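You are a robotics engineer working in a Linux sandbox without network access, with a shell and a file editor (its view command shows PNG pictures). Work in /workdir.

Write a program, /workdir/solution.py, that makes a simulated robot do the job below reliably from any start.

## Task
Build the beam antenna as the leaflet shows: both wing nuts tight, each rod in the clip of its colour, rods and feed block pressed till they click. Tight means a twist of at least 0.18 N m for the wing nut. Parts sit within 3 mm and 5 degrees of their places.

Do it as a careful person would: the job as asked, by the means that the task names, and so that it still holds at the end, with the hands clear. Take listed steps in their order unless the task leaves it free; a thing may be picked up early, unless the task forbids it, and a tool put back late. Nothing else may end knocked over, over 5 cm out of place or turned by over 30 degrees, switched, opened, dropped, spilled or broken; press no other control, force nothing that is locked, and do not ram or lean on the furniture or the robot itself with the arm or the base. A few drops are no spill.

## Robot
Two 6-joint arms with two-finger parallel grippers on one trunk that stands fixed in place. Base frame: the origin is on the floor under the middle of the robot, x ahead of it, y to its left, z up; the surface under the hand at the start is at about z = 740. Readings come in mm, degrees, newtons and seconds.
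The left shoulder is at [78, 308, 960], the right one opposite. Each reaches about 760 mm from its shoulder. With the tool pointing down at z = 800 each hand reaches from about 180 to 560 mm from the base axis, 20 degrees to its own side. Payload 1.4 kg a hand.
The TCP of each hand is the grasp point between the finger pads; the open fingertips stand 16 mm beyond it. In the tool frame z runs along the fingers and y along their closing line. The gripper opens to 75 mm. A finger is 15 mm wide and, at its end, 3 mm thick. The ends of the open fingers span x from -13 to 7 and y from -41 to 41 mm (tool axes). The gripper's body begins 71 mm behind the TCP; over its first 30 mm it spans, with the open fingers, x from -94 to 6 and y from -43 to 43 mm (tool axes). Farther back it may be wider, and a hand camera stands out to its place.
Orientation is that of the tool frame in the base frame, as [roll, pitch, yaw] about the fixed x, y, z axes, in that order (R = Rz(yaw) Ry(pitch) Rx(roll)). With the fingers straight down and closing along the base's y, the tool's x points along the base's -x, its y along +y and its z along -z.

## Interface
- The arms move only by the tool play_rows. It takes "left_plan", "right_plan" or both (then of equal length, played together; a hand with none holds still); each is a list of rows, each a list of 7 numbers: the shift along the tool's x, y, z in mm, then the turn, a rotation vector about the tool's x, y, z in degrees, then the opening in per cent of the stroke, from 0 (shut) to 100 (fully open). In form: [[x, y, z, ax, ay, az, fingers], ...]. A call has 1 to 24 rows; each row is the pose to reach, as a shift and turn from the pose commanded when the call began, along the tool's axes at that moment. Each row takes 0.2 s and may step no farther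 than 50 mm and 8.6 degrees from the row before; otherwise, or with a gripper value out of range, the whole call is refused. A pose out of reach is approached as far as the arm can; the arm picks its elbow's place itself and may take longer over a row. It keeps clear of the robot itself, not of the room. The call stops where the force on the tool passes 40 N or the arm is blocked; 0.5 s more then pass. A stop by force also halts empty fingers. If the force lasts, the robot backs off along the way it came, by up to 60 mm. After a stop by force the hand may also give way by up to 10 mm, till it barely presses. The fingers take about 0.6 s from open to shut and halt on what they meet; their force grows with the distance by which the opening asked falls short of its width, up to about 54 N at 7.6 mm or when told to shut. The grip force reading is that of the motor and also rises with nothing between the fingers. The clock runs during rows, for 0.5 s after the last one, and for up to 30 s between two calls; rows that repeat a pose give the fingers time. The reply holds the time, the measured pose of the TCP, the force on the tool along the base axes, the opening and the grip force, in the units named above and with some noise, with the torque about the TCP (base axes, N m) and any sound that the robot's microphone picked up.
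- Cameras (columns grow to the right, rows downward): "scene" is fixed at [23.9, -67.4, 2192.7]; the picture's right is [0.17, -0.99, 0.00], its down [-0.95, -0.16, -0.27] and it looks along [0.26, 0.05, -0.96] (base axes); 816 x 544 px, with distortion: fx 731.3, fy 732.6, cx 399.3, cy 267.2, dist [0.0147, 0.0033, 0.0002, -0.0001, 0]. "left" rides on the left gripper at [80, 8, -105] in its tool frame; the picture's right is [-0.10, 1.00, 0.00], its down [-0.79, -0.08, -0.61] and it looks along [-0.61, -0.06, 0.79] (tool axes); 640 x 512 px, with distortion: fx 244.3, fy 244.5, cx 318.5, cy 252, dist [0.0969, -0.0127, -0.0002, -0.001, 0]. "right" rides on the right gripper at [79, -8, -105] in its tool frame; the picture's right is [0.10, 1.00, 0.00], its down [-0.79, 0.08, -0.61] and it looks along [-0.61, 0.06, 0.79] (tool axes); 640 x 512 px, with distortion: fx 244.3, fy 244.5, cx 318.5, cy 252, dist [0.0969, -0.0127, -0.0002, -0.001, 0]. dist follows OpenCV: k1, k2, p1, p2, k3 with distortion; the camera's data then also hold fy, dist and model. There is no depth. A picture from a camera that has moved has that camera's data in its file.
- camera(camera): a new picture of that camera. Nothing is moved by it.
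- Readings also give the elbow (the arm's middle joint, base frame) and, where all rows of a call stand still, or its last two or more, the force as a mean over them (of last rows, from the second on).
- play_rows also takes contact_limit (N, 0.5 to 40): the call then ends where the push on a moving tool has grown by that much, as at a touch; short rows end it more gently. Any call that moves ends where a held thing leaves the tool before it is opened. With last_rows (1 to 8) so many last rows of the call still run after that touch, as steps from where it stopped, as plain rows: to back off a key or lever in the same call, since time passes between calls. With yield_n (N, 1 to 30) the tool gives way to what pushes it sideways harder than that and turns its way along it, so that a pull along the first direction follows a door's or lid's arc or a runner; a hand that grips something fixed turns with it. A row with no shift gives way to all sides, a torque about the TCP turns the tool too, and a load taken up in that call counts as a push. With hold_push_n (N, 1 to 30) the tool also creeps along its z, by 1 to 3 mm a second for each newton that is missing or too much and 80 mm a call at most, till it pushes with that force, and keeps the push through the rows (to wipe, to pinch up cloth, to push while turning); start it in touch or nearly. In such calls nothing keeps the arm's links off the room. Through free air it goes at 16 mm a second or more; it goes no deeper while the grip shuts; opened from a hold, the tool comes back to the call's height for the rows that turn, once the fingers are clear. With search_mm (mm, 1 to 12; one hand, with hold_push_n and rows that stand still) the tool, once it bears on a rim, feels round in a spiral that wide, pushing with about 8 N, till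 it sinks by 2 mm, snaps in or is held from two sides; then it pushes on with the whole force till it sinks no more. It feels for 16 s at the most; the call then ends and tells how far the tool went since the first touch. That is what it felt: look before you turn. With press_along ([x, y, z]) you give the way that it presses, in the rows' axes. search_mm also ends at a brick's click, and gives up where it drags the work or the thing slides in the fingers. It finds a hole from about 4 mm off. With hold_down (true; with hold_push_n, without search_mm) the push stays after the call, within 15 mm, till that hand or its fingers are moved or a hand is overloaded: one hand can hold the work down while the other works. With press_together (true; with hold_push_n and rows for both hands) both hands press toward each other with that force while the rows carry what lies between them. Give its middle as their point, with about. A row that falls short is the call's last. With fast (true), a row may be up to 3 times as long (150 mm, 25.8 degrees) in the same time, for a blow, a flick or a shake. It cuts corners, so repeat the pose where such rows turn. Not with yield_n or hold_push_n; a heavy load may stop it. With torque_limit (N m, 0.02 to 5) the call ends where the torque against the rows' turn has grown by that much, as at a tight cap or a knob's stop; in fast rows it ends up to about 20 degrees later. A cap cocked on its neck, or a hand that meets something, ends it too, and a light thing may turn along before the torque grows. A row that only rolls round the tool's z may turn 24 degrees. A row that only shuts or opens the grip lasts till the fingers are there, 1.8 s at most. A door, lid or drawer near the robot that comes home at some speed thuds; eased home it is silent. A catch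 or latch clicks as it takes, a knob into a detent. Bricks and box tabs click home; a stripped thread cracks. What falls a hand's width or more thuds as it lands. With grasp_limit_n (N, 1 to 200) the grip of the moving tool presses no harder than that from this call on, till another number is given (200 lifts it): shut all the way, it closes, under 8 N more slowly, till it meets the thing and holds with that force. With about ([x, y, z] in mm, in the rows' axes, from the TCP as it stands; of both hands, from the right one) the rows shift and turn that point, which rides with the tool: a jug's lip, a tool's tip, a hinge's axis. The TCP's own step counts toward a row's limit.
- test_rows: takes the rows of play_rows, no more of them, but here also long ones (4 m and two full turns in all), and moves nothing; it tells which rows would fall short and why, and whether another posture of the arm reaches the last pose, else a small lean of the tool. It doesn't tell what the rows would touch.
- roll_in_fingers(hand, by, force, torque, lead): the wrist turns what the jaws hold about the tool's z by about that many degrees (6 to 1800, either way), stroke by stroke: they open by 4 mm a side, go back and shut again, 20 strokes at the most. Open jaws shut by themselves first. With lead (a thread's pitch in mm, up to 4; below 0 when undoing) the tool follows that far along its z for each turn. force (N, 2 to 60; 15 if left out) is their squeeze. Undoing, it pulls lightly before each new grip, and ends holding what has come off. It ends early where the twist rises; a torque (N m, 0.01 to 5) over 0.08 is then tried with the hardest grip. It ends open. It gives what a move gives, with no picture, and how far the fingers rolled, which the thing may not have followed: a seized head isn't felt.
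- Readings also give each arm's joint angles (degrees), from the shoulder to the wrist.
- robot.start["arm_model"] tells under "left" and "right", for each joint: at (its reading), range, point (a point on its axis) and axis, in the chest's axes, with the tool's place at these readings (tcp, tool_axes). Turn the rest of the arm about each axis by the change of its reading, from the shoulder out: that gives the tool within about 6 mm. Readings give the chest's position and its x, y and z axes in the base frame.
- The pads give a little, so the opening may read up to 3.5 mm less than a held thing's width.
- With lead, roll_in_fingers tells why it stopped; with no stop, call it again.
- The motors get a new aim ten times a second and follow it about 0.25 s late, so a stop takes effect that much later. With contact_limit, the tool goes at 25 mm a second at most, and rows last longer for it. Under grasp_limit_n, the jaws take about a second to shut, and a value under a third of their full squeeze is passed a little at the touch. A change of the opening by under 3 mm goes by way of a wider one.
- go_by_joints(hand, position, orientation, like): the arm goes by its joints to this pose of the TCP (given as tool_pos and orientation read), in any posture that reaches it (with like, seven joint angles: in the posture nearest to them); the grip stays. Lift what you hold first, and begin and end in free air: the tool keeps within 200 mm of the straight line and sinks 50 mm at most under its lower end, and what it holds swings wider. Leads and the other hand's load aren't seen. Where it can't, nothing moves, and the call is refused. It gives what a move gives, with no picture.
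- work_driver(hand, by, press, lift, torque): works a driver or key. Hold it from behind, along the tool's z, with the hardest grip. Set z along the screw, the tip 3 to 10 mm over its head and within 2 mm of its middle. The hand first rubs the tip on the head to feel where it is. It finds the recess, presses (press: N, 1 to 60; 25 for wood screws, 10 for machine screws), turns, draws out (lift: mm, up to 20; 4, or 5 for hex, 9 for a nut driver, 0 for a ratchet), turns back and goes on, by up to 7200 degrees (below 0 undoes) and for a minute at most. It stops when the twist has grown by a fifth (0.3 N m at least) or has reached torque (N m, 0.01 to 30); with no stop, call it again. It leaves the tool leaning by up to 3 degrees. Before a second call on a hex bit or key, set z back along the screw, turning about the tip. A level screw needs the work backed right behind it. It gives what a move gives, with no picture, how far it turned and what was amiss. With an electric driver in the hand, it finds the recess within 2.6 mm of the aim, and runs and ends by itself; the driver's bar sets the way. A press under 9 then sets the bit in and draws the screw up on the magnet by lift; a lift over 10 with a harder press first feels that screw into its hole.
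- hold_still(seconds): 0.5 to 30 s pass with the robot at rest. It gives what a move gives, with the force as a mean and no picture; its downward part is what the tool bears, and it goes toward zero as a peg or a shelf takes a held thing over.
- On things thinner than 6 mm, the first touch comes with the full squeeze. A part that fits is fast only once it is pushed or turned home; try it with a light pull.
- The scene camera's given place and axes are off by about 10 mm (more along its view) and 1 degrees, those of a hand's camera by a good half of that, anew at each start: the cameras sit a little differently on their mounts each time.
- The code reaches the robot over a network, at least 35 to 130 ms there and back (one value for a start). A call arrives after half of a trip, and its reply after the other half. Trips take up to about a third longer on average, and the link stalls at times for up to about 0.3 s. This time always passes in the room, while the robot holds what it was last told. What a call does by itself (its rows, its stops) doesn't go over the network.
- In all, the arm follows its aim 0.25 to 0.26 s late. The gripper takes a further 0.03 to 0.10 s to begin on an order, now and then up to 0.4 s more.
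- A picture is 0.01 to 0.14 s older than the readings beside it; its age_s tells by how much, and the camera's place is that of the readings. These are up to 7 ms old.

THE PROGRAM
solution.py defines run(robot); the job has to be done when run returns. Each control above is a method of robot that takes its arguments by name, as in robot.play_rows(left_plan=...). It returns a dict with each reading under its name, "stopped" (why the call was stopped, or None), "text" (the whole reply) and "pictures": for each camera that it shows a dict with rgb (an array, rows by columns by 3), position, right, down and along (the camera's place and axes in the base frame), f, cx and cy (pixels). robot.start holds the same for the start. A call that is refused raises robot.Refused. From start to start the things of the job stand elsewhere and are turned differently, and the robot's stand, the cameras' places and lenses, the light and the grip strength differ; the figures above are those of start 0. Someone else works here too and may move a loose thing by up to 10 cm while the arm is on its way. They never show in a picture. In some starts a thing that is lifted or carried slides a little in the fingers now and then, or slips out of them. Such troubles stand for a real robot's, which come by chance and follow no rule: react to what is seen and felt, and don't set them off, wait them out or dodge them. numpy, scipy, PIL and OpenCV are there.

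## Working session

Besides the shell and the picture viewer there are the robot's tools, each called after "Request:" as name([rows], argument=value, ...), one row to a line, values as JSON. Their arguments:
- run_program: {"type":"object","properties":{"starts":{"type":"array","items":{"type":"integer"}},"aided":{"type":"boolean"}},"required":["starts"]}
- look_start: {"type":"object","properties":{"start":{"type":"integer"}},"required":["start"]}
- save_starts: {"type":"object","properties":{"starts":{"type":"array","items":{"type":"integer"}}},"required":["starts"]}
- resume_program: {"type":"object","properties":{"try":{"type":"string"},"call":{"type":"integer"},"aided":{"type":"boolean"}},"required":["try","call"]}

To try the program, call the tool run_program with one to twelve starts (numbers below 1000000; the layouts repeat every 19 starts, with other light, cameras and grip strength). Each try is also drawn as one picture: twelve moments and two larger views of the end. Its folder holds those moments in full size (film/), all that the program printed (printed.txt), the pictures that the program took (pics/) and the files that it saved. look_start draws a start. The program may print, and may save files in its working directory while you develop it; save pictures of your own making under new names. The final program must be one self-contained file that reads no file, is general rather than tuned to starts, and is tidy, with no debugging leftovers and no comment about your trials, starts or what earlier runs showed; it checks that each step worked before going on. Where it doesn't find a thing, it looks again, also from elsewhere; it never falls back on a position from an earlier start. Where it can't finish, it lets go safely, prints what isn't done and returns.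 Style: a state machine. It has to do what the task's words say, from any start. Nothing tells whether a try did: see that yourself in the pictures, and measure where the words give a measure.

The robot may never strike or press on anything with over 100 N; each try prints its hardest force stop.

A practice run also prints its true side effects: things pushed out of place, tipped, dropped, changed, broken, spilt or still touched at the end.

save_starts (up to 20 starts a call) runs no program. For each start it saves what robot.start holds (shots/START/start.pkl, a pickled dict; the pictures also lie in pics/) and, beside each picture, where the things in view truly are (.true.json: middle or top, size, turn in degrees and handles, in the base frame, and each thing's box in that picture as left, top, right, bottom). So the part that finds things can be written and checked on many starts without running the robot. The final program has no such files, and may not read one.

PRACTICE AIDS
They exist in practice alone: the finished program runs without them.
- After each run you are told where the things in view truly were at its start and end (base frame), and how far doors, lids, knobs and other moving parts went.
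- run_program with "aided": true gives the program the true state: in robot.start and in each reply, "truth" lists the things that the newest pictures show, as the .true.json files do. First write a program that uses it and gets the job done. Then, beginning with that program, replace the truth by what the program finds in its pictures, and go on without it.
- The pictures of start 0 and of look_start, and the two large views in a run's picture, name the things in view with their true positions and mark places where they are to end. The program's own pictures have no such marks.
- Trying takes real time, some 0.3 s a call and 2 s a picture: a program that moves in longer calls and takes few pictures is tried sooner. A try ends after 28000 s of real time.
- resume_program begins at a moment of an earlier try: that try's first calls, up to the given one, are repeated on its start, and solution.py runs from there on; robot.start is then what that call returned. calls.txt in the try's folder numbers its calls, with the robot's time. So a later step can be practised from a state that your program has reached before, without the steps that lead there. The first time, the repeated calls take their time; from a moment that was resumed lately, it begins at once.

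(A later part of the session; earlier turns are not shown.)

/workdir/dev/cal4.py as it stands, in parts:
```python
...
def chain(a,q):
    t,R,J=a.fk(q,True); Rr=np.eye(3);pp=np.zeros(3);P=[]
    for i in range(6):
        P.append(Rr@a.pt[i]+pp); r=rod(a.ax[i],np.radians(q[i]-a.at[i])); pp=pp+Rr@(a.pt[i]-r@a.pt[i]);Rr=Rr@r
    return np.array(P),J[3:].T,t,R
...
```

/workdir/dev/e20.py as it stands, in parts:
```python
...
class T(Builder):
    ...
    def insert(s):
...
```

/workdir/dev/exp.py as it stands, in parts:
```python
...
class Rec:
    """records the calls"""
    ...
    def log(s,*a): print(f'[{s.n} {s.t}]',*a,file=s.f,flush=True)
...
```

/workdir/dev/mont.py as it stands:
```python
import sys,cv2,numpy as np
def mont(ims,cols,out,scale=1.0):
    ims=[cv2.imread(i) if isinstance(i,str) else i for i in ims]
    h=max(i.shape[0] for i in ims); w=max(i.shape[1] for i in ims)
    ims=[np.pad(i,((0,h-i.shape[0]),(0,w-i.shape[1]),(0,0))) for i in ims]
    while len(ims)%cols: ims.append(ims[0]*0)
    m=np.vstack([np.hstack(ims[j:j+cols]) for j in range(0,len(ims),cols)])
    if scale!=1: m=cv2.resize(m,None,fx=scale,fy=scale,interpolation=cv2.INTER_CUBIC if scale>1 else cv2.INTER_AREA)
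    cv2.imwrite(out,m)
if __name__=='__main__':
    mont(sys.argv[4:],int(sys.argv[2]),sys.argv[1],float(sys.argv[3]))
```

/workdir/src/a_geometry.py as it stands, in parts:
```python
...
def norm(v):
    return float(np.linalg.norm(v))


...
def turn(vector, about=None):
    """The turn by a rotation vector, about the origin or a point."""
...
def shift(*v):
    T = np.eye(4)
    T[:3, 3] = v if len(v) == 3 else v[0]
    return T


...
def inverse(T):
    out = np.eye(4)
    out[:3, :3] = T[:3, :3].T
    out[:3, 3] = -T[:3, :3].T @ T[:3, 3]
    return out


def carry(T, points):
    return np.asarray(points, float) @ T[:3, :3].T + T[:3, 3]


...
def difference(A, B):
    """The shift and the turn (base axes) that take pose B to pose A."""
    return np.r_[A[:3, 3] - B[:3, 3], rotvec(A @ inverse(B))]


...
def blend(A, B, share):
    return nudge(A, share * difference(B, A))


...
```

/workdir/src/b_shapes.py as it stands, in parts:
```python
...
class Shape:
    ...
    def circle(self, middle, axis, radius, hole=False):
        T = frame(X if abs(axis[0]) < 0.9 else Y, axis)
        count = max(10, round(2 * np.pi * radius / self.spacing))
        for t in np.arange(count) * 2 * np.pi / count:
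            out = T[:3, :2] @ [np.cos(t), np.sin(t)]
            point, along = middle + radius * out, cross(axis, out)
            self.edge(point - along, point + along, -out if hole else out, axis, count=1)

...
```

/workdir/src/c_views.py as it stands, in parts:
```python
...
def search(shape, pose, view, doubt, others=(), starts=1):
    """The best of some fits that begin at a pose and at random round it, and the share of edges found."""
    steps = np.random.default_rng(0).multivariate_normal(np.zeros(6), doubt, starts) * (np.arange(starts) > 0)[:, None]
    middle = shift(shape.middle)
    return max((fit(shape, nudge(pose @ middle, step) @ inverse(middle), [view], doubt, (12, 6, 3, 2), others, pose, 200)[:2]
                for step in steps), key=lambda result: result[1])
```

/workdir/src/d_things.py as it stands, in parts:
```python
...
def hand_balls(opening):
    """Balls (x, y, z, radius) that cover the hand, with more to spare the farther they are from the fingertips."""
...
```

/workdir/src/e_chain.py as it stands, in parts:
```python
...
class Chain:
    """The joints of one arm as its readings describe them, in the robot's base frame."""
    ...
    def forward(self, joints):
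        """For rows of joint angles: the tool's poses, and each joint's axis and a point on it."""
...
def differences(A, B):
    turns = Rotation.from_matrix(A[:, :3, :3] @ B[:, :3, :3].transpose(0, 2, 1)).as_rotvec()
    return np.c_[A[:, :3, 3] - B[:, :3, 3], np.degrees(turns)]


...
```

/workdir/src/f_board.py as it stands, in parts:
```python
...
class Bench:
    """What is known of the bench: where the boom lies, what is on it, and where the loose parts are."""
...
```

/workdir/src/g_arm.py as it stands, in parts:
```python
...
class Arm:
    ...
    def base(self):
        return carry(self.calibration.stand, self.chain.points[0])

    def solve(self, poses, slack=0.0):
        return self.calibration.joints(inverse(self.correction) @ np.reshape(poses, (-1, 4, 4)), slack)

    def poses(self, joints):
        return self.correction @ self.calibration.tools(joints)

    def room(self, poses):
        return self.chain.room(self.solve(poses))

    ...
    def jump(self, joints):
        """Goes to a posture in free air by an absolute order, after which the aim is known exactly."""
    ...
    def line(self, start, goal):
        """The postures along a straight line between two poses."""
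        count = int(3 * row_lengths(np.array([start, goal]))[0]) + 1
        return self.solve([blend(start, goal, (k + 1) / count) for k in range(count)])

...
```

```bash
cd /workdir; cat > dev/e21.py <<'E'
"""maps where the arm would meet the body"""
from exp import *
def run(robot):
    R=Rec(robot); bench=Bench(); arms=[Arm(R,s,bench) for s in('left','right')]; rnd=np.random.default_rng(1); out=[]; t0=time.time()
    for a in arms: a.jump(a.parking)
    for a in arms:
        a.jump(np.array([0,30,95,50,90,0.])); T0=a.chain.forward(a.aim)[0][0]; t0=time.time()
        while time.time()-t0<(480 if a.side=='right' else 200):
            az=rnd.uniform(-75,75); z=rnd.uniform(755,950); O=turn(-rnd.uniform(-40,45)*Y)@turn(rnd.uniform(-40,40)*X)@turn(rnd.uniform(-115,115)*Z)@DOWN
            P=lambda r: shift(*a.base[:2],0)@turn(az*Z)@shift(r,0,z)@O
            rs=np.arange(360,60,-10); poses=np.array([P(r) for r in rs]); q=a.chain.solve(poses); ok=a.chain.room(q)>2
            if not ok[0]: continue
            n=np.argmin(np.r_[ok,False])-1
            if rs[n]>260: continue
            mid=a.chain.forward(np.array([a.aim+(q[0]-a.aim)*k for k in(.33,.66,1)]))[0]
            rows=np.c_[differences(inverse(T0)@np.array([*mid,poses[n]]),np.eye(4)[None]),[100]*4]
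            try: r=robot.test_rows(**{a.side+'_plan':rows.round(3).tolist()})
            except robot.Refused as e: R.log(e); continue
            out.append((a.side,poses[0],poses[n],r['text'])); R.log(az,z,rs[n],r['text'][:300])
        a.jump(a.parking)
        pickle.dump((out,robot.start['arm_model'],robot.start['chest position']),open('body.pkl','wb'))
    print(len(out))
E
cat > solution.py <<'E'
import sys,os; sys.path.insert(0,'/workdir/dev')
if os.getcwd().endswith('start3'): from e21 import run
else: from e20 import run
E
cd dev; python -c "import e21"
```

```text
(no output)
```

Request:
run_program(starts=[0,1,2,3,4,6], aided=true)

```text
start 0: the program ran to its end; ended at 669 s after 482 calls; force stops 0; side effects: none; picture: runs/025_start0/film.png
truly, at the start (base frame, mm): mast bracket middle [349.0, -61.0, 758.0], turned 78.0 degrees; black antenna rod middle [350.0, 131.0, 768.0], turned 112.0 degrees; white antenna rod middle [565.0, -177.0, 768.0], turned 167.0 degrees; brown antenna rod middle [536.0, 197.0, 764.0], turned 5.0 degrees; red antenna rod middle [492.0, -386.0, 764.0], turned -18.0 degrees; orange antenna rod middle [305.0, 249.0, 764.0], turned 140.0 degrees; yellow antenna rod middle [593.0, -388.0, 764.0], turned 168.0 degrees; green antenna rod middle [547.0, 352.0, 764.0], turned -104.0 degrees; blue antenna rod middle [382.0, -430.0, 764.0], turned -177.0 degrees; purple feed block middle [369.0, -215.0, 767.0], turned 140.0 degrees; wing nut middle [532.0, 28.0, 762.0], turned 104.0 degrees; wing nut middle [389.0, -168.0, 762.0], turned 59.0 degrees; teal t-shirt middle [379.0, 585.0, 778.0], its own corners (two of the hem, then the upper outer ends) [[388.0, 707.0, 746.0], [369.0, 559.0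, 745.0], [436.0, 579.0, 745.0], [403.0, 623.0, 750.0]], the middle of its top edge [405.0, 628.0, 770.0], 18% lying open; laundry basket middle [375.0, 590.0, 780.0], turned -90.0 degrees; antenna boom middle [460.0, -30.0, 782.0], turned -90.0 degrees; beam antenna work board middle [435.0, -30.0, 759.0], turned -90.0 degrees
truly, at the end (base frame, mm): mast bracket middle [349.0, -61.0, 758.0], turned 78.0 degrees; black antenna rod middle [459.0, 85.0, 799.0], turned 90.0 degrees; white antenna rod middle [459.0, 33.0, 803.0], turned 90.0 degrees; brown antenna rod middle [459.0, -9.0, 799.0], turned 90.0 degrees; red antenna rod middle [459.0, -53.0, 799.0], turned -90.0 degrees; orange antenna rod middle [459.0, -99.0, 799.0], turned 90.0 degrees; yellow antenna rod middle [459.0, -147.0, 800.0], turned -90.0 degrees; green antenna rod middle [459.0, -197.0, 799.0], turned -90.0 degrees; blue antenna rod middle [459.0, -249.0, 799.0], turned -90.0 degrees; purple feed block middle [459.0, 33.0, 828.0], turned 90.0 degrees; wing nut middle [532.0, 28.0, 762.0], turned 104.0 degrees; wing nut middle [389.0, -168.0, 762.0], turned 59.0 degrees; teal t-shirt middle [379.0, 585.0, 778.0], its own corners (two of the hem, then the upper outer ends) [[388.0, 707.0, 746.0], [369.0, 559.0, 745.0], [436.0, 579.0, 745.0], [403.0, 623.0, 750.0]], the middle of its top edge [405.0, 628.0, 770.0], 18% lying open; laundry basket middle [375.0, 590.0, 780.0], turned -90.0 degrees; folded teal t-shirt middle [638.0, 519.0, 771.0], turned -89.0 degrees; folded teal t-shirt middle [635.0, 522.0, 750.0], turned -91.0 degrees
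The antenna is built.
cpu 52 MB 180

start 1: the program ran to its end; ended at 731 s after 505 calls; force stops 0; side effects: none; picture: runs/025_start1/film.png
truly, at the start (base frame, mm): mast bracket middle [425.0, 64.0, 758.0], turned -20.0 degrees; black antenna rod middle [500.0, 208.0, 768.0], turned 0.0 degrees; white antenna rod middle [421.0, -575.0, 757.0], turned 16.0 degrees; brown antenna rod middle [723.0, 187.0, 752.0], turned -15.0 degrees; red antenna rod middle [536.0, -489.0, 762.0], turned 22.0 degrees; orange antenna rod middle [395.0, 236.0, 764.0], turned -138.0 degrees; yellow antenna rod middle [495.0, -307.0, 764.0], turned 157.0 degrees; green antenna rod middle [570.0, 208.0, 768.0], turned 0.0 degrees; blue antenna rod middle [349.0, -503.0, 752.0], turned -170.0 degrees; purple feed block middle [665.0, -422.0, 767.0], turned -3.0 degrees; wing nut middle [345.0, 29.0, 750.0], turned -36.0 degrees; wing nut middle [405.0, -354.0, 762.0], turned -174.0 degrees; antenna boom middle [560.0, -130.0, 782.0], turned -90.0 degrees; beam antenna work board middle [535.0, -130.0, 759.0], turned -90.0 degrees
truly, at the end (base frame, mm): mast bracket middle [425.0, 64.0, 758.0], turned -20.0 degrees; black antenna rod middle [559.0, -15.0, 799.0], turned 90.0 degrees; white antenna rod middle [559.0, -67.0, 803.0], turned -90.0 degrees; brown antenna rod middle [559.0, -109.0, 799.0], turned -90.0 degrees; red antenna rod middle [559.0, -153.0, 799.0], turned -90.0 degrees; orange antenna rod middle [559.0, -199.0, 799.0], turned -90.0 degrees; yellow antenna rod middle [559.0, -247.0, 799.0], turned 90.0 degrees; green antenna rod middle [559.0, -297.0, 799.0], turned 90.0 degrees; blue antenna rod middle [559.0, -349.0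, 799.0], turned 90.0 degrees; purple feed block middle [559.0, -67.0, 828.0], turned 91.0 degrees; wing nut middle [345.0, 29.0, 750.0], turned -36.0 degrees; wing nut middle [405.0, -354.0, 762.0], turned -174.0 degrees; teal t-shirt middle [479.0, 485.0, 778.0], its own corners (two of the hem, then the upper outer ends) [[488.0, 607.0, 746.0], [469.0, 459.0, 745.0], [536.0, 479.0, 745.0], [503.0, 523.0, 750.0]], the middle of its top edge [505.0, 527.0, 770.0], 18% lying open; laundry basket middle [475.0, 490.0, 780.0], turned -90.0 degrees
The antenna is built.
cpu 66 MB 182 75:L white 101:L white 403:T the right arm cannot reach there

start 2: the program ran to its end; ended at 806 s after 569 calls; force stops 0; side effects: none; picture: runs/025_start2/film.png
truly, at the start (base frame, mm): mast bracket middle [430.0, -113.0, 758.0], turned -107.0 degrees; black antenna rod middle [450.0, 158.0, 768.0], turned 0.0 degrees; white antenna rod middle [329.0, -516.0, 768.0], turned 14.0 degrees; brown antenna rod middle [545.0, 150.0, 764.0], turned -6.0 degrees; red antenna rod middle [449.0, -585.0, 764.0], turned 164.0 degrees; orange antenna rod middle [697.0, 145.0, 750.0], turned 133.0 degrees; yellow antenna rod middle [637.0, -187.0, 764.0], turned 179.0 degrees; green antenna rod middle [330.0, 185.0, 764.0], turned 153.0 degrees; blue antenna rod middle [393.0, -375.0, 764.0], turned -88.0 degrees; purple feed block middle [558.0, -491.0, 762.0], turned 133.0 degrees; wing nut middle [559.0, -173.0, 762.0], turned -52.0 degrees; wing nut middle [514.0, -461.0, 762.0], turned 36.0 degrees; antenna boom middle [510.0, -180.0, 782.0], turned -90.0 degrees; beam antenna work board middle [485.0, -180.0, 759.0], turned -90.0 degrees
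truly, at the end (base frame, mm): mast bracket middle [430.0, -113.0, 758.0], turned -107.0 degrees; black antenna rod middle [509.0, -65.0, 799.0], turned -90.0 degrees; white antenna rod middle [509.0, -117.0, 803.0], turned 90.0 degrees; brown antenna rod middle [509.0, -159.0, 799.0], turned -90.0 degrees; red antenna rod middle [509.0, -203.0, 799.0], turned -90.0 degrees; orange antenna rod middle [509.0, -249.0, 799.0], turned 90.0 degrees; yellow antenna rod middle [509.0, -297.0, 799.0], turned -90.0 degrees; green antenna rod middle [509.0, -347.0, 799.0], turned 90.0 degrees; blue antenna rod middle [393.0, -375.0, 764.0], turned -88.0 degrees; purple feed block middle [509.0, -117.0, 828.0], turned -90.0 degrees; wing nut middle [559.0, -173.0, 762.0], turned -52.0 degrees; wing nut middle [514.0, -461.0, 762.0], turned 36.0 degrees; teal t-shirt middle [429.0, 435.0, 778.0], its own corners (two of the hem, then the upper outer ends) [[438.0, 557.0, 746.0], [419.0, 409.0, 745.0], [486.0, 429.0, 745.0], [453.0, 473.0, 750.0]], the middle of its top edge [455.0, 478.0, 770.0], 18% lying open; laundry basket middle [425.0, 440.0, 780.0], turned -90.0 degrees; antenna boom middle [509.0, -181.0, 782.0], turned -90.0 degrees; beam antenna work board middle [485.0, -180.0, 759.0], turned -90.0 degrees
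Not done: blue. Last problem: None.
cpu 107 MB 202

start 3: the program ran to its end; ended at 164 s after 2107 calls; force stops 0; side effects: none; picture: runs/025_start3/film.png
truly, at the start (base frame, mm): mast bracket middle [382.0, -5.0, 758.0], turned 64.0 degrees; black antenna rod middle [400.0, 258.0, 768.0], turned 0.0 degrees; white antenna rod middle [627.0, -375.0, 756.0], turned 144.0 degrees; brown antenna rod middle [559.0, 118.0, 764.0], turned -172.0 degrees; red antenna rod middle [356.0, -522.0, 754.0], turned 13.0 degrees; orange antenna rod middle [334.0, 234.0, 765.0], turned 25.0 degrees; yellow antenna rod middle [303.0, -344.0, 764.0], turned -174.0 degrees; green antenna rod middle [518.0, 281.0, 764.0], turned -118.0 degrees; blue antenna rod middle [401.0, -284.0, 764.0], turned -4.0 degrees; purple feed block middle [359.0, -401.0, 767.0], turned -123.0 degrees; wing nut middle [233.0, -329.0, 750.0], turned -115.0 degrees; wing nut middle [401.0, 95.0, 762.0], turned -47.0 degrees; antenna boom middle [460.0, -80.0, 782.0], turned -90.0 degrees; beam antenna work board middle [435.0, -80.0, 759.0], turned -90.0 degrees
truly, at the end (base frame, mm): mast bracket middle [382.0, -5.0, 758.0], turned 64.0 degrees; black antenna rod middle [400.0, 258.0, 768.0], turned 0.0 degrees; white antenna rod middle [627.0, -375.0, 756.0], turned 144.0 degrees; brown antenna rod middle [559.0, 118.0, 764.0], turned -172.0 degrees; red antenna rod middle [356.0, -522.0, 754.0], turned 13.0 degrees; orange antenna rod middle [334.0, 234.0, 765.0], turned 25.0 degrees; yellow antenna rod middle [303.0, -344.0, 764.0], turned -174.0 degrees; green antenna rod middle [518.0, 281.0, 764.0], turned -118.0 degrees; blue antenna rod middle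 [401.0, -284.0, 764.0], turned -4.0 degrees; purple feed block middle [359.0, -401.0, 767.0], turned -123.0 degrees; wing nut middle [233.0, -329.0, 750.0], turned -115.0 degrees; wing nut middle [401.0, 95.0, 762.0], turned -47.0 degrees; teal t-shirt middle [379.0, 535.0, 778.0], its own corners (two of the hem, then the upper outer ends) [[388.0, 657.0, 746.0], [369.0, 509.0, 745.0], [436.0, 529.0, 745.0], [403.0, 573.0, 750.0]], the middle of its top edge [405.0, 578.0, 770.0], 18% lying open; laundry basket middle [375.0, 540.0, 780.0], turned -90.0 degrees; folded teal t-shirt middle [638.0, 469.0, 771.0], turned -89.0 degrees; folded teal t-shirt middle [635.0, 472.0, 750.0], turned -91.0 degrees
2101

start 4: the program ran to its end; ended at 795 s after 589 calls; force stops 0; side effects: none; picture: runs/025_start4/film.png
truly, at the start (base frame, mm): mast bracket middle [370.0, 168.0, 758.0], turned -128.0 degrees; black antenna rod middle [500.0, 308.0, 768.0], turned 0.0 degrees; white antenna rod middle [530.0, -361.0, 768.0], turned 134.0 degrees; brown antenna rod middle [627.0, 182.0, 764.0], turned -165.0 degrees; red antenna rod middle [376.0, -302.0, 764.0], turned -7.0 degrees; orange antenna rod middle [401.0, 295.0, 764.0], turned 24.0 degrees; yellow antenna rod middle [669.0, -395.0, 764.0], turned 146.0 degrees; green antenna rod middle [464.0, 116.0, 764.0], turned -169.0 degrees; blue antenna rod middle [467.0, -112.0, 764.0], turned 156.0 degrees; purple feed block middle [388.0, -408.0, 767.0], turned 100.0 degrees; wing nut middle [595.0, 13.0, 762.0], turned 115.0 degrees; wing nut middle [373.0, 11.0, 762.0], turned -115.0 degrees; teal t-shirt middle [479.0, 585.0, 778.0], its own corners (two of the hem, then the upper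 outer ends) [[488.0, 707.0, 746.0], [469.0, 559.0, 745.0], [536.0, 579.0, 745.0], [503.0, 623.0, 750.0]], the middle of its top edge [505.0, 627.0, 770.0], 18% lying open; laundry basket middle [475.0, 590.0, 780.0], turned -90.0 degrees; antenna boom middle [560.0, -30.0, 782.0], turned -90.0 degrees; beam antenna work board middle [535.0, -30.0, 759.0], turned -90.0 degrees
truly, at the end (base frame, mm): mast bracket middle [370.0, 168.0, 758.0], turned -128.0 degrees; black antenna rod middle [559.0, 85.0, 799.0], turned -90.0 degrees; white antenna rod middle [559.0, 33.0, 803.0], turned 90.0 degrees; brown antenna rod middle [559.0, -9.0, 799.0], turned -90.0 degrees; red antenna rod middle [559.0, -53.0, 799.0], turned -90.0 degrees; orange antenna rod middle [559.0, -99.0, 799.0], turned -90.0 degrees; yellow antenna rod middle [559.0, -147.0, 799.0], turned -89.0 degrees; green antenna rod middle [559.0, -197.0, 799.0], turned 90.0 degrees; blue antenna rod middle [559.0, -249.0, 799.0], turned 90.0 degrees; purple feed block middle [559.0, 33.0, 828.0], turned 89.0 degrees; wing nut middle [595.0, 13.0, 762.0], turned 115.0 degrees; wing nut middle [373.0, 11.0, 762.0], turned -115.0 degrees; teal t-shirt middle [479.0, 585.0, 778.0], its own corners (two of the hem, then the upper outer ends) [[488.0, 707.0, 746.0], [469.0, 559.0, 745.0], [536.0, 579.0, 745.0], [503.0, 623.0, 750.0]], the middle of its top edge [505.0, 627.0, 770.0], 18% lying open; laundry basket middle [475.0, 590.0, 780.0], turned -90.0 degrees
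The antenna is built.
cpu 60 MB 179

start 6: the program ran to its end; ended at 753 s after 533 calls; force stops 0; side effects: none; picture: runs/025_start6/film.png
truly, at the start (base frame, mm): mast bracket middle [612.0, 226.0, 758.0], turned 67.0 degrees; black antenna rod middle [404.0, 534.0, 764.0], turned -169.0 degrees; white antenna rod middle [363.0, 136.0, 768.0], turned 94.0 degrees; brown antenna rod middle [559.0, 540.0, 764.0], turned -110.0 degrees; red antenna rod middle [551.0, -230.0, 750.0], turned 86.0 degrees; orange antenna rod middle [376.0, 420.0, 764.0], turned -79.0 degrees; yellow antenna rod middle [593.0, 58.0, 764.0], turned 143.0 degrees; green antenna rod middle [292.0, 547.0, 752.0], turned -177.0 degrees; blue antenna rod middle [461.0, -77.0, 764.0], turned -2.0 degrees; purple feed block middle [297.0, 236.0, 755.0], turned 22.0 degrees; wing nut middle [632.0, 340.0, 762.0], turned 75.0 degrees; wing nut middle [550.0, 311.0, 762.0], turned -139.0 degrees; antenna boom middle [510.0, 220.0, 782.0], turned -90.0 degrees; beam antenna work board middle [485.0, 220.0, 759.0], turned -90.0 degrees
truly, at the end (base frame, mm): mast bracket middle [612.0, 226.0, 758.0], turned 67.0 degrees; black antenna rod middle [510.0, 335.0, 799.0], turned 90.0 degrees; white antenna rod middle [510.0, 283.0, 803.0], turned 90.0 degrees; brown antenna rod middle [510.0, 241.0, 799.0], turned -90.0 degrees; red antenna rod middle [510.0, 197.0, 799.0], turned -90.0 degrees; orange antenna rod middle [509.0, 151.0, 799.0], turned 90.0 degrees; yellow antenna rod middle [509.0, 103.0, 799.0], turned 90.0 degrees; green antenna rod middle [509.0, 53.0, 799.0], turned 90.0 degrees; blue antenna rod middle [509.0, 1.0, 799.0], turned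 90.0 degrees; wing nut middle [632.0, 340.0, 762.0], turned 75.0 degrees; wing nut middle [550.0, 311.0, 762.0], turned -139.0 degrees; antenna boom middle [510.0, 219.0, 782.0], turned -90.0 degrees; beam antenna work board middle [485.0, 220.0, 759.0], turned -90.0 degrees
The antenna is built.
cpu 59 MB 180 352:T the right arm stopped: out of reach
```

```bash
cd /workdir/dev; cat > t21.py <<'E'
from load import *
import glob
T=[t for f in sorted(glob.glob(f'/workdir/runs/{sys.argv[1]}_start*/taps.pkl')) for t in pickle.load(open(f,'rb'))]
rad=lambda t,v: np.array([v[:2]@t['out'],v[:2]@[-t['out'][1],t['out'][0]]])
print(len(T))
for split in(False,True):
    S=[t for t in T if t['split']==split]
    print('split',split,[ (k,sum(t['tap']==k for t in S),sum(t['ok'] for t in S if t['tap']==k)) for k in range(9)],'max',max(t['tap'] for t in S))
    F=[t for t in S if not t['ok'] and t['tap']==0]
    print(' first misses mean',np.mean([rad(t,t['cam']) for t in F],0),'sd',np.std([rad(t,t['cam']) for t in F],0),'z',np.percentile([t['cam'][2]-t['rim'] for t in F],[0,10,50,90,100]),'read z',np.percentile([t['end'][2]-t['rim'] for t in F],[0,10,50,90,100]))
    F=[t for t in S if t['ok']]
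    print(' hits mean',np.mean([rad(t,t['cam']) for t in F],0),'sd',np.std([rad(t,t['cam']) for t in F],0),'z',np.percentile([t['cam'][2]-t['rim'] for t in F],[0,10,50,90,100]),'clicked',sum(t['clicked'] for t in F))
S=[t for t in T if t['split']]
M=np.array([rad(t,t['mid']-np.r_[t['aside'],0,0,0,0]) for t in S]); print('mid err',M.mean(0),M.std(0),'z',np.percentile([t['mid'][2]-t['rim']-2 for t in S],[0,10,50,90,100]))
M=np.array([rad(t,t['top']-np.r_[t['aside'],0,0,0,0]) for t in T]); print('top err',M.mean(0),M.std(0))
im=np.full((600,1200,3),255,np.uint8)
for k in(0,1):
    for g in range(-5,6): cv2.line(im,(600*k+300+50*g,50),(600*k+300+50*g,550),(220,)*3 if g else (0,0,0)); cv2.line(im,(600*k+50,300+50*g),(600*k+550,300+50*g),(220,)*3 if g else (0,0,0))
for t in S:
    p=t['mid'][:2]; cv2.circle(im,(int(300+50*p[0]),int(300-50*p[1])),4,(0,160,0) if t['ok'] else (0,0,255),-1)
for t in T:
    p=t['cam'][:2]; cv2.circle(im,(int(900+50*p[0]),int(300-50*p[1])),3,(0,160,0) if t['ok'] else (0,0,255),-1)
cv2.imwrite('../v/taps.png',im)
E
python t21.py 025; head -5 ../runs/025_start3/log.txt | cut -c1-400
```

```text
240
split False [(0, 79, np.int64(57)), (1, 21, np.int64(15)), (2, 6, np.int64(2)), (3, 4, np.int64(1)), (4, 3, np.int64(0)), (5, 3, np.int64(2)), (6, 1, np.int64(0)), (7, 1, np.int64(0)), (8, 1, np.int64(0))] max 25
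 first misses mean [-0.56 -0.18] sd [1.47 0.91] z [-1.91 -1.53 -0.5   0.49  2.42] read z [-1.93 -1.63 -1.02  0.26  2.38]
 hits mean [ 0.01 -0.11] sd [0.64 0.83] z [-8.14 -7.32 -6.14 -3.82 -2.66] clicked 10
split True [(0, 67, np.int64(49)), (1, 18, np.int64(11)), (2, 7, np.int64(2)), (3, 5, np.int64(1)), (4, 4, np.int64(3)), (5, 1, np.int64(0)), (6, 1, np.int64(0)), (7, 1, np.int64(1)), (8, 0, 0)] max 7
 first misses mean [-0.96 -0.29] sd [1.26 0.99] z [-2.12 -1.98 -1.01  0.12  0.63] read z [-2.36 -2.15 -1.18 -0.07  0.07]
 hits mean [ 0.04 -0.16] sd [0.57 0.85] z [-7.01 -6.26 -4.48 -2.95 -2.39] clicked 2
mid err [-1.01 -0.15] [1.16 0.87] z [-5.79 -2.85 -1.67  0.41  1.98]
top err [-1.11 -0.29] [1.37 0.99]
[3 4.2] -11.50103265411365 916.4020057949862 70 left hand would fall short: row 4 (row 4: the arm would meet the robot's body; short by 58.0 mm and 0.0 degrees; no clear posture reaches the last pose from here)
[3 4.2] 38.026966301220995 859.9379460777593 70 left hand would fall short: row 4 (row 4: the arm would meet the robot's body; short by 87.0 mm and 0.0 degrees; no clear posture reaches the last pose from here)
[3 4.2] -6.9753165779022765 781.1381309631971 70 left hand would fall short: row 4 (row 4: the arm would meet the robot's body; short by 86.0 mm and 0.0 degrees; no clear posture reaches the last pose from here)
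[3 4.2] 33.71849111603005 860.5392368317497 70 left hand would fall short: row 4 (row 4: the arm would meet the robot's body; short by 69.0 mm and 0.0 degrees; no clear posture reaches the last pose from here)
[3 4.2] 2.410287832181808 777.5937944318002 90 left hand would fall short: row 4 (row 4: the arm would meet the robot's body; short by 131.0 mm and 0.0 degrees; no clear posture reaches the last pose from here)
```

View /workdir/v/taps.png

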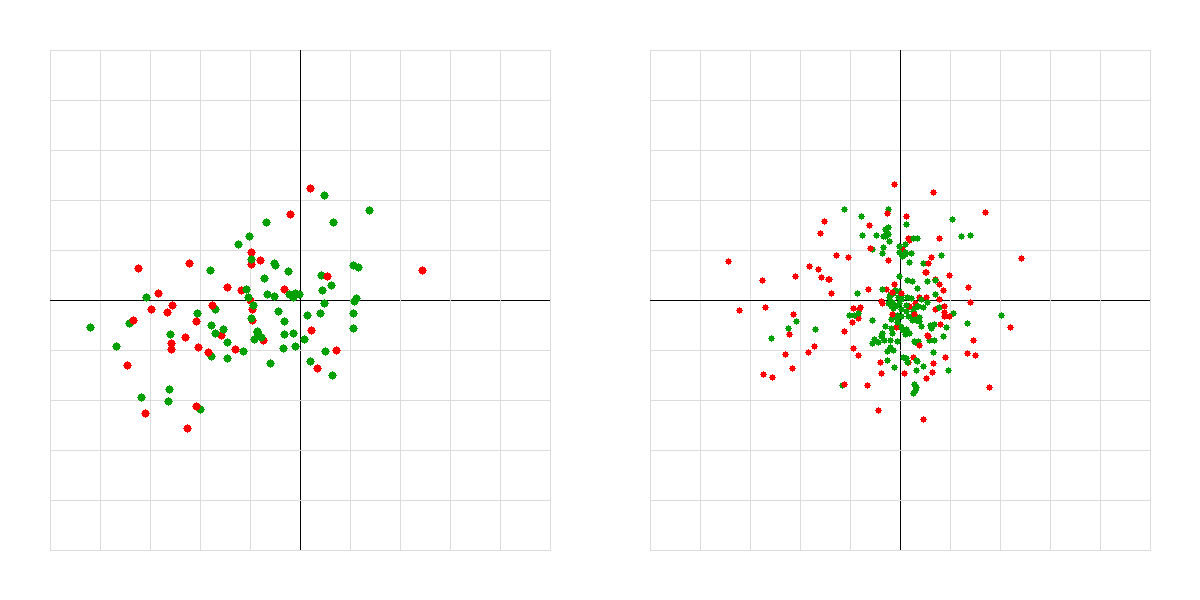

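```bash
cd /workdir/dev; cat > t22.py <<'E'
from load import *
import glob
for f in sorted(glob.glob(f'/workdir/runs/{sys.argv[1]}_start*/taps.pkl')):
    T=pickle.load(open(f,'rb')); bad={(t['name'],t['rep']) for t in T if t['tap']>=4}
    for t in T:
        if (t['name'],t['rep']) in bad and t['tap']<7: print(f[-15:-9],t['name'],t['rep'],t['tap'],'as',t['aside'].round(1),'top',t['top'][:3].round(1),'cam',t['cam'].round(1),'F',t['force'],'tilt',round(t['tilt']),t['ok'])
E
python t22.py 025 | cut -c1-190
```

```text
start1 red 1 0 as [0. 0.] top [ 0.8 -1.1 14.1] cam [ 0.2 -1.3  6.9  0.1 -0.1  0.2] F [-0.5  1.   1.6] tilt 40 False
start1 red 1 1 as [-0.1  0.8] top [-1.4 -0.9 11.4] cam [-0.8 -0.2  6.9 -0.2  0.3 -0.2] F [-1.8 -1.2  1.1] tilt 40 False
start1 red 1 2 as [0.4 0.8] top [-0.5 -0.4 11.8] cam [-0.8 -0.4  6.8 -0.1  0.3 -0.1] F [-1.4  0.3  1.4] tilt 40 False
start1 red 1 3 as [0.9 1.1] top [ 1.6 -0.4 15.1] cam [ 0.2 -0.1  6.9 -0.1  0.3 -0. ] F [-2.  -1.   2.5] tilt 40 False
start1 red 1 4 as [0.8 1.1] top [ 1.  -0.2 13. ] cam [-0.5 -0.8  3.8 -0.3  0.5  0. ] F [-0.8  0.1  0.5] tilt 39 True
start2 black 1 0 as [0. 0.] top [-2.  -0.4 14.5] cam [ 0.1 -1.5  7.6 -0.3  0.2 -0. ] F [-0.5 -0.8  1.5] tilt 40 False
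start2 black 1 1 as [-0.1  0.9] top [-0.6  0.6 13.9] cam [ 1.7  1.7  9.3  0.3 -0.3  0.3] F [-0.8 -0.6  1.6] tilt 41 False
start2 black 1 2 as [-1.1 -0.2] top [-3.2 -1.3 14.8] cam [-1.1 -0.6  9.  -0.1  0.1  0.2] F [0.  1.2 1.1] tilt 40 False
start2 black 1 3 as [-0.4  0.2] top [-3.7 -0.7 15.2] cam [0.1 1.  9.3 0.1 0.  0.2] F [-0.3  0.7  1.9] tilt 41 False
start2 black 1 4 as [-0.4 -0.4] top [-2.3  0.2 14.5] cam [ 0.8  1.2  9.3  0.3 -0.5  0.2] F [-0.1  0.6  2.4] tilt 41 False
start2 black 1 5 as [-0.9 -1.1] top [-3.7 -1.7 13.1] cam [-0.4 -1.5  8.1  0.2 -0.2 -0.2] F [-1.  -0.2  0.9] tilt 41 False
start2 black 1 6 as [-0.7 -0.2] top [-2.6  0.6 13.1] cam [ 0.7  2.2  9.3  0.4 -0.6  0.1] F [-0.4 -1.   2.1] tilt 41 False
start2 brown 0 0 as [0. 0.] top [ 0.4  0.8 16.1] cam [ 0.2  1.2  7.4  0.3 -0.1  0.1] F [-0.7  1.3  1.7] tilt 10 False
start2 brown 0 1 as [-0.1 -0.7] top [-1.6  0.4 15.2] cam [-0.2  0.8  7.7  0.2 -0.1  0.1] F [-1.1  1.2  1.4] tilt 10 False
start2 brown 0 2 as [ 0.  -1.2] top [-3.2 -0.3 14.1] cam [ 0.2  1.2  7.4  0.1 -0.3  0.2] F [0.8 0.5 2. ] tilt 10 False
start2 brown 0 3 as [-0.1 -1.9] top [-0.6 -0.5 15.3] cam [-1.1 -1.7  9.  -0.1  0.1  0. ] F [-0.7  0.4  5.3] tilt 10 False
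start2 brown 0 4 as [ 0.6 -0.9] top [-0.4 -1.2 15.9] cam [ 0.7 -1.3  9.   0.1 -0.2  0.1] F [-1.5 -0.7  3.2] tilt 10 False
start2 brown 0 5 as [ 0.2 -0.1] top [ 0.7 -0.3 17.2] cam [-0.3  1.3  3.3  0.7  0.   0.1] F [-0.1 -0.7  0.9] tilt 10 True
start2 brown 2 0 as [0. 0.] top [ 1.  -1.3 18.3] cam [ 1.5 -1.1  8.9 -0.3 -0.   0.2] F [1.4 0.  5.6] tilt 10 False
start2 brown 2 1 as [-0.9  0.7] top [-3.1  0.1 12.4] cam [-2.7  0.4  8.8 -0.1  0.3  0.1] F [0.3 0.2 5.4] tilt 9 False
start2 brown 2 2 as [0.7 0.4] top [-2.7  0.5 12.3] cam [ 1.   0.5  7.8  0.1  0.1 -0.2] F [-0.9  1.6  2.9] tilt 10 False
start2 brown 2 3 as [0.1 0.1] top [-1.3 -0.6 11.6] cam [0.6 0.8 7.4 0.2 0.  0.1] F [-0.9  0.8  2.7] tilt 10 False
start2 brown 2 4 as [-0.2 -0.4] top [-2.1 -0.5 12.6] cam [-0.9 -1.   8.8 -0.2  0.2 -0.1] F [0.5 0.5 5. ] tilt 9 False
start2 brown 2 5 as [0.3 0.2] top [-4.6 -1.4 11.9] cam [0.3 1.2 5.7 0.3 0.1 0.1] F [ 1.   0.4 -0.2] tilt 10 True
start4 brown 0 0 as [0. 0.] top [-1.2 -1.8 15.1] cam [ 0.9 -1.1  7.9 -0.1 -0.1 -0.3] F [-0.4 -0.6  2.8] tilt 49 False
start4 brown 0 1 as [-0.5  0.7] top [-3.1  1.1  9.1] cam [-0.6  0.2  8.6 -0.  -0.3 -0.4] F [-1.3  0.8  1.8] tilt 50 False
start4 brown 0 2 as [-0.2  0.6] top [-1.5  0.2 13.5] cam [ 0.5 -2.4  6.8 -0.2 -0.3 -0.5] F [-1.2 -1.2  1.8] tilt 50 False
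start4 brown 0 3 as [-0.5  2. ] top [-3.4  3.7 10.9] cam [ 0.8  0.   8.3  0.2 -0.3 -0.1] F [-0.6  0.8  1.7] tilt 50 False
start4 brown 0 4 as [-0.9  2. ] top [-3.2  2.8 11. ] cam [-0.4 -2.2  6.7 -0.2 -0.2 -0.3] F [ 0.2 -0.1  0.7] tilt 50 False
start4 brown 0 5 as [-0.7  3.3] top [-1.5  1.5 13.8] cam [-0.1  2.3  8.5 -0.3  0.1 -0.1] F [-1.2  1.4  1.4] tilt 49 False
start4 brown 0 6 as [-0.6  1.9] top [-3.7  1.6 10.5] cam [ 0.5  0.1  8.3 -0.2  0.  -0.2] F [-1.3 -0.6  1.2] tilt 49 False
start6 brown 3 0 as [0. 0.] top [-3.   0.1 13.8] cam [ 0.9 -0.3  6.5 -0.1 -0.2 -0.2] F [-0.4 -1.2  0.4] tilt 40 False
start6 brown 3 1 as [-0.5  0.2] top [-1.6  0.2 15.3] cam [ 0.9 -0.3  6.7 -0.4 -0.4  0.3] F [ 0.9 -1.1  1.5] tilt 40 False
start6 brown 3 2 as [-1.1  0.4] top [-2.9 -0.5 14.8] cam [ 0.3 -1.2  6.8 -0.1 -0.2 -0.3] F [0.1 0.1 1.9] tilt 40 False
start6 brown 3 3 as [-1.2  1. ] top [-3.1  0.9 15.1] cam [ 0.4 -0.9  6.4 -0.2 -0.4 -0.3] F [1.  0.2 1.4] tilt 40 False
start6 brown 3 4 as [-1.5  1.6] top [-2.7  1.  16. ] cam [ 0.3 -0.4  5.6 -0.1 -0.3 -0.1] F [1.4 0.  0.6] tilt 40 True
start6 yellow 3 0 as [0. 0.] top [-2.2 -0.2 16.7] cam [-0.1 -0.3  7.9 -0.3 -0.4  0.1] F [-0.6 -0.5  0.9] tilt 50 False
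start6 yellow 3 1 as [0.1 0.2] top [ 0.3  0.9 18. ] cam [-0.2  0.1  8.2 -0.2 -0.1 -0.1] F [-0.4 -0.6  2.2] tilt 50 False
start6 yellow 3 2 as [0.2 0.1] top [-1.2 -0.9 12.2] cam [-1.3  0.9  9.   0.1  0.2 -0. ] F [-1.5 -1.5  1. ] tilt 50 False
start6 yellow 3 3 as [ 0.9 -0.4] top [-0.1 -1.9 15.3] cam [ 0.8 -0.5  7.4  0.1 -0.4 -0.3] F [-0.5 -0.9  1.8] tilt 50 False
start6 yellow 3 4 as [ 0.4 -0.1] top [-1.3 -2.3 13. ] cam [ 0.3 -1.2  5.7 -0.3 -0.3  0. ] F [ 0.5 -0.7  0.6] tilt 50 True
```

```bash
cd /workdir/dev; cat > t23.py <<'E'
from load import *
import re, collections
out,model_,chest=pickle.load(open('/workdir/runs/025_start3/body.pkl','rb'))
print(collections.Counter(re.sub(r'[\d.]+','#',t)[:90] for *_,t in out).most_common(6))
D=[]
for side,A,B,t in out:
    ch=Chain(model_[side],np.array(chest)); m=re.search(r"fall short: row 4 \(row 4: the arm would meet the robot's body; short by ([\d.]+) mm",t)
    L=norm(difference(A,B)[:3])
    if m and float(m[1])<L-5:
        P=blend(B,A,float(m[1])/L); D.append((side,P,ch.solve(P[None])[0],ch.points[0],True))
    elif 'short' not in t: D.append((side,B,ch.solve(B[None])[0],ch.points[0],False))
pickle.dump(D,open('body_pts.pkl','wb')); print(len(D),sum(d[4] for d in D),ch.points)
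im=np.full((1000,1400,3),255,np.uint8)
for side,P,q,b,hit in D:
    if not hit: continue
    for k,pt in enumerate([(0,0,0),(80,0,-105),(-44,0,-150),(-44,0,-250)]):
        p=carry(P,pt)-b; cv2.circle(im,(int(350*k+norm(p[:2])),int(1250-p[2]-b[2])),2,(255,0,0) if side=='left' else (0,0,255),-1)
    cv2.circle(im,(int(100+4*(q[2]-100)),int(800-4*q[1])),2,(0,0,0),-1); cv2.circle(im,(int(600+4*(q[2]-100)),int(800-2*q[3])),2,(0,0,0),-1)
    cv2.circle(im,(int(1000+4*(q[2]-100)),int(800-1.5*q[5])),2,(0,0,0),-1)
for k in range(4):
    for r in(0,100,200,300): cv2.line(im,(350*k+r,0),(350*k+r,520),(200,)*3 if r else (0,0,0))
for z in range(750,1250,100): cv2.line(im,(0,1250-z),(1400,1250-z),(200,)*3)
cv2.imwrite('../v/body.png',im)
E
python t23.py
```

```text
[("right hand would fall short: row # (row #: the arm would meet the robot's body; short by #", 1346), ("left hand would fall short: row # (row #: the arm would meet the robot's body; short by # ", 523), ('every row is in reach', 121), ("right hand would fall short: row #, # (row #: the arm would meet the robot's body; short b", 77), ("left hand would fall short: row #, # (row #: the arm would meet the robot's body; short by", 30), ("right hand would fall short: row #, #, # (row #: the arm would meet the robot's body; shor", 2)]
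1985 1864 [[  60.  -300.   918.9]
 [  80.  -301.4  959.8]
 [ 121.2 -304.2 1220.5]
 [ 372.7 -321.8 1228.8]
 [ 412.5 -324.6 1155. ]
 [ 373.3 -321.6 1119.5]]
```

View /workdir/v/body.png

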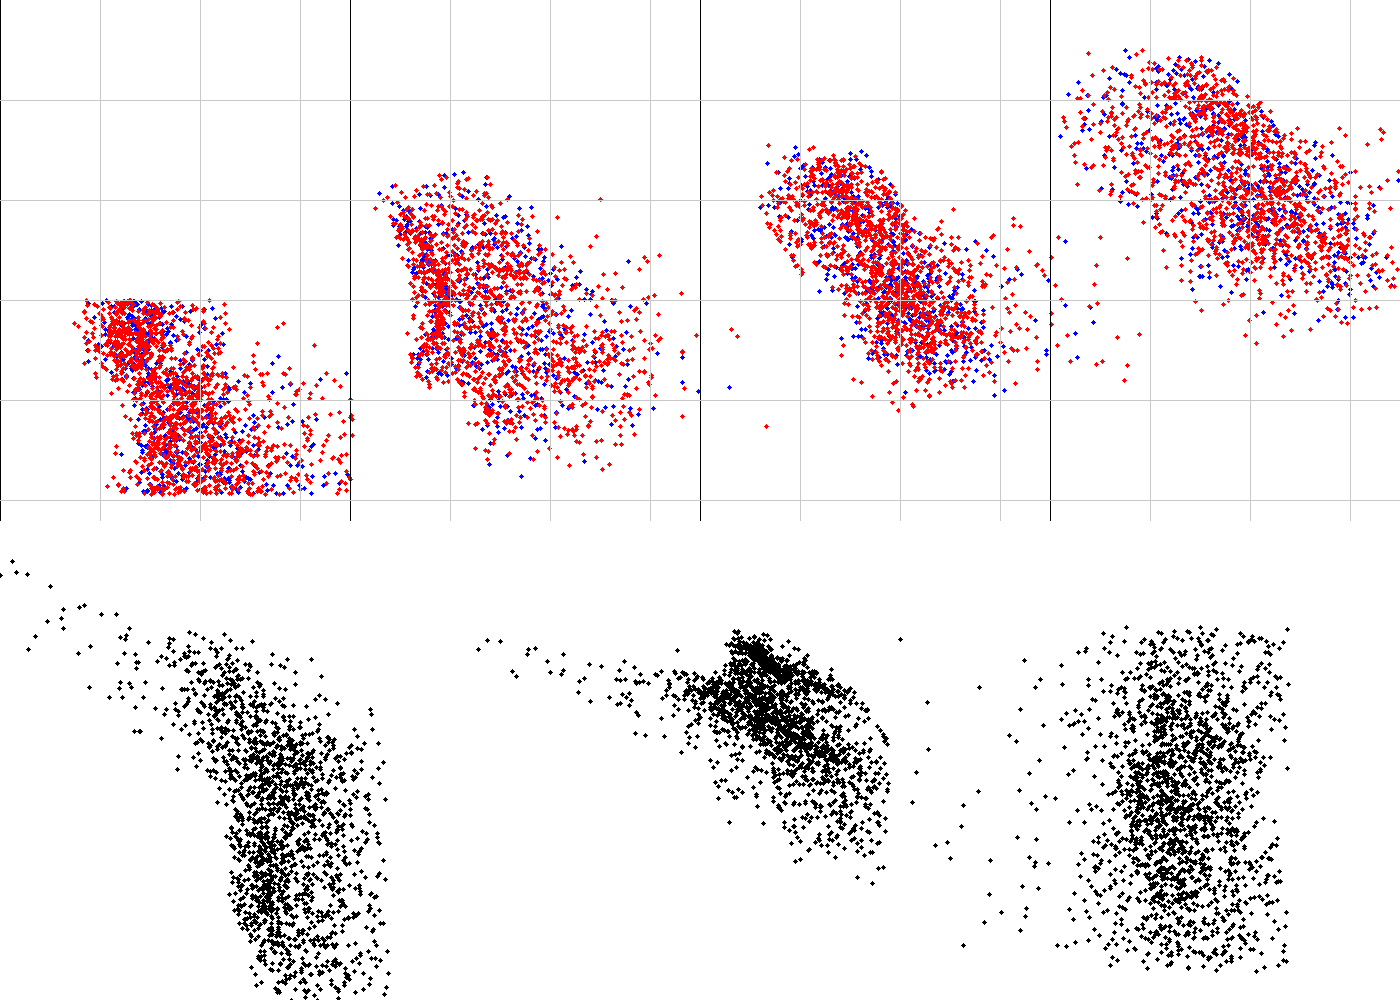

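```bash
cd /workdir/dev; cat > t24.py <<'E'
from load import *
D=pickle.load(open('body_pts.pkl','rb')); B=hand_balls(75)
im=np.full((1000,1400,3),255,np.uint8)
for side,P,q,b,hit in D:
    pts=carry(P,B[:,:3]); k=(pts[:,0]-B[:,3]).argmin(); p=pts[k]-[B[k,3],0,0]; c=(0,160,0) if not hit else (0,0,255) if B[k,0]>30 else (255,0,0)
    cv2.circle(im,(int(50+2*p[0]),int(2*(1150-p[2]))),2,c,-1)
    cv2.circle(im,(int(750+2*p[0]),int(1.5*abs(p[1]))),2,c,-1)
for x in range(0,350,50):
    for o in(50,750): cv2.line(im,(o+2*x,0),(o+2*x,1000),(200,)*3 if x else (0,0,0))
for z in range(750,1150,50): cv2.line(im,(0,2*(1150-z)),(700,2*(1150-z)),(200,)*3); cv2.putText(im,str(z),(0,2*(1150-z)),0,.5,(0,0,0))
for y in range(0,650,100): cv2.line(im,(700,int(1.5*y)),(1400,int(1.5*y)),(200,)*3); cv2.putText(im,str(y),(700,int(1.5*y)+12),0,.5,(0,0,0))
cv2.imwrite('../v/body.png',im)
E
python t24.py
```

```text
(no output)
```

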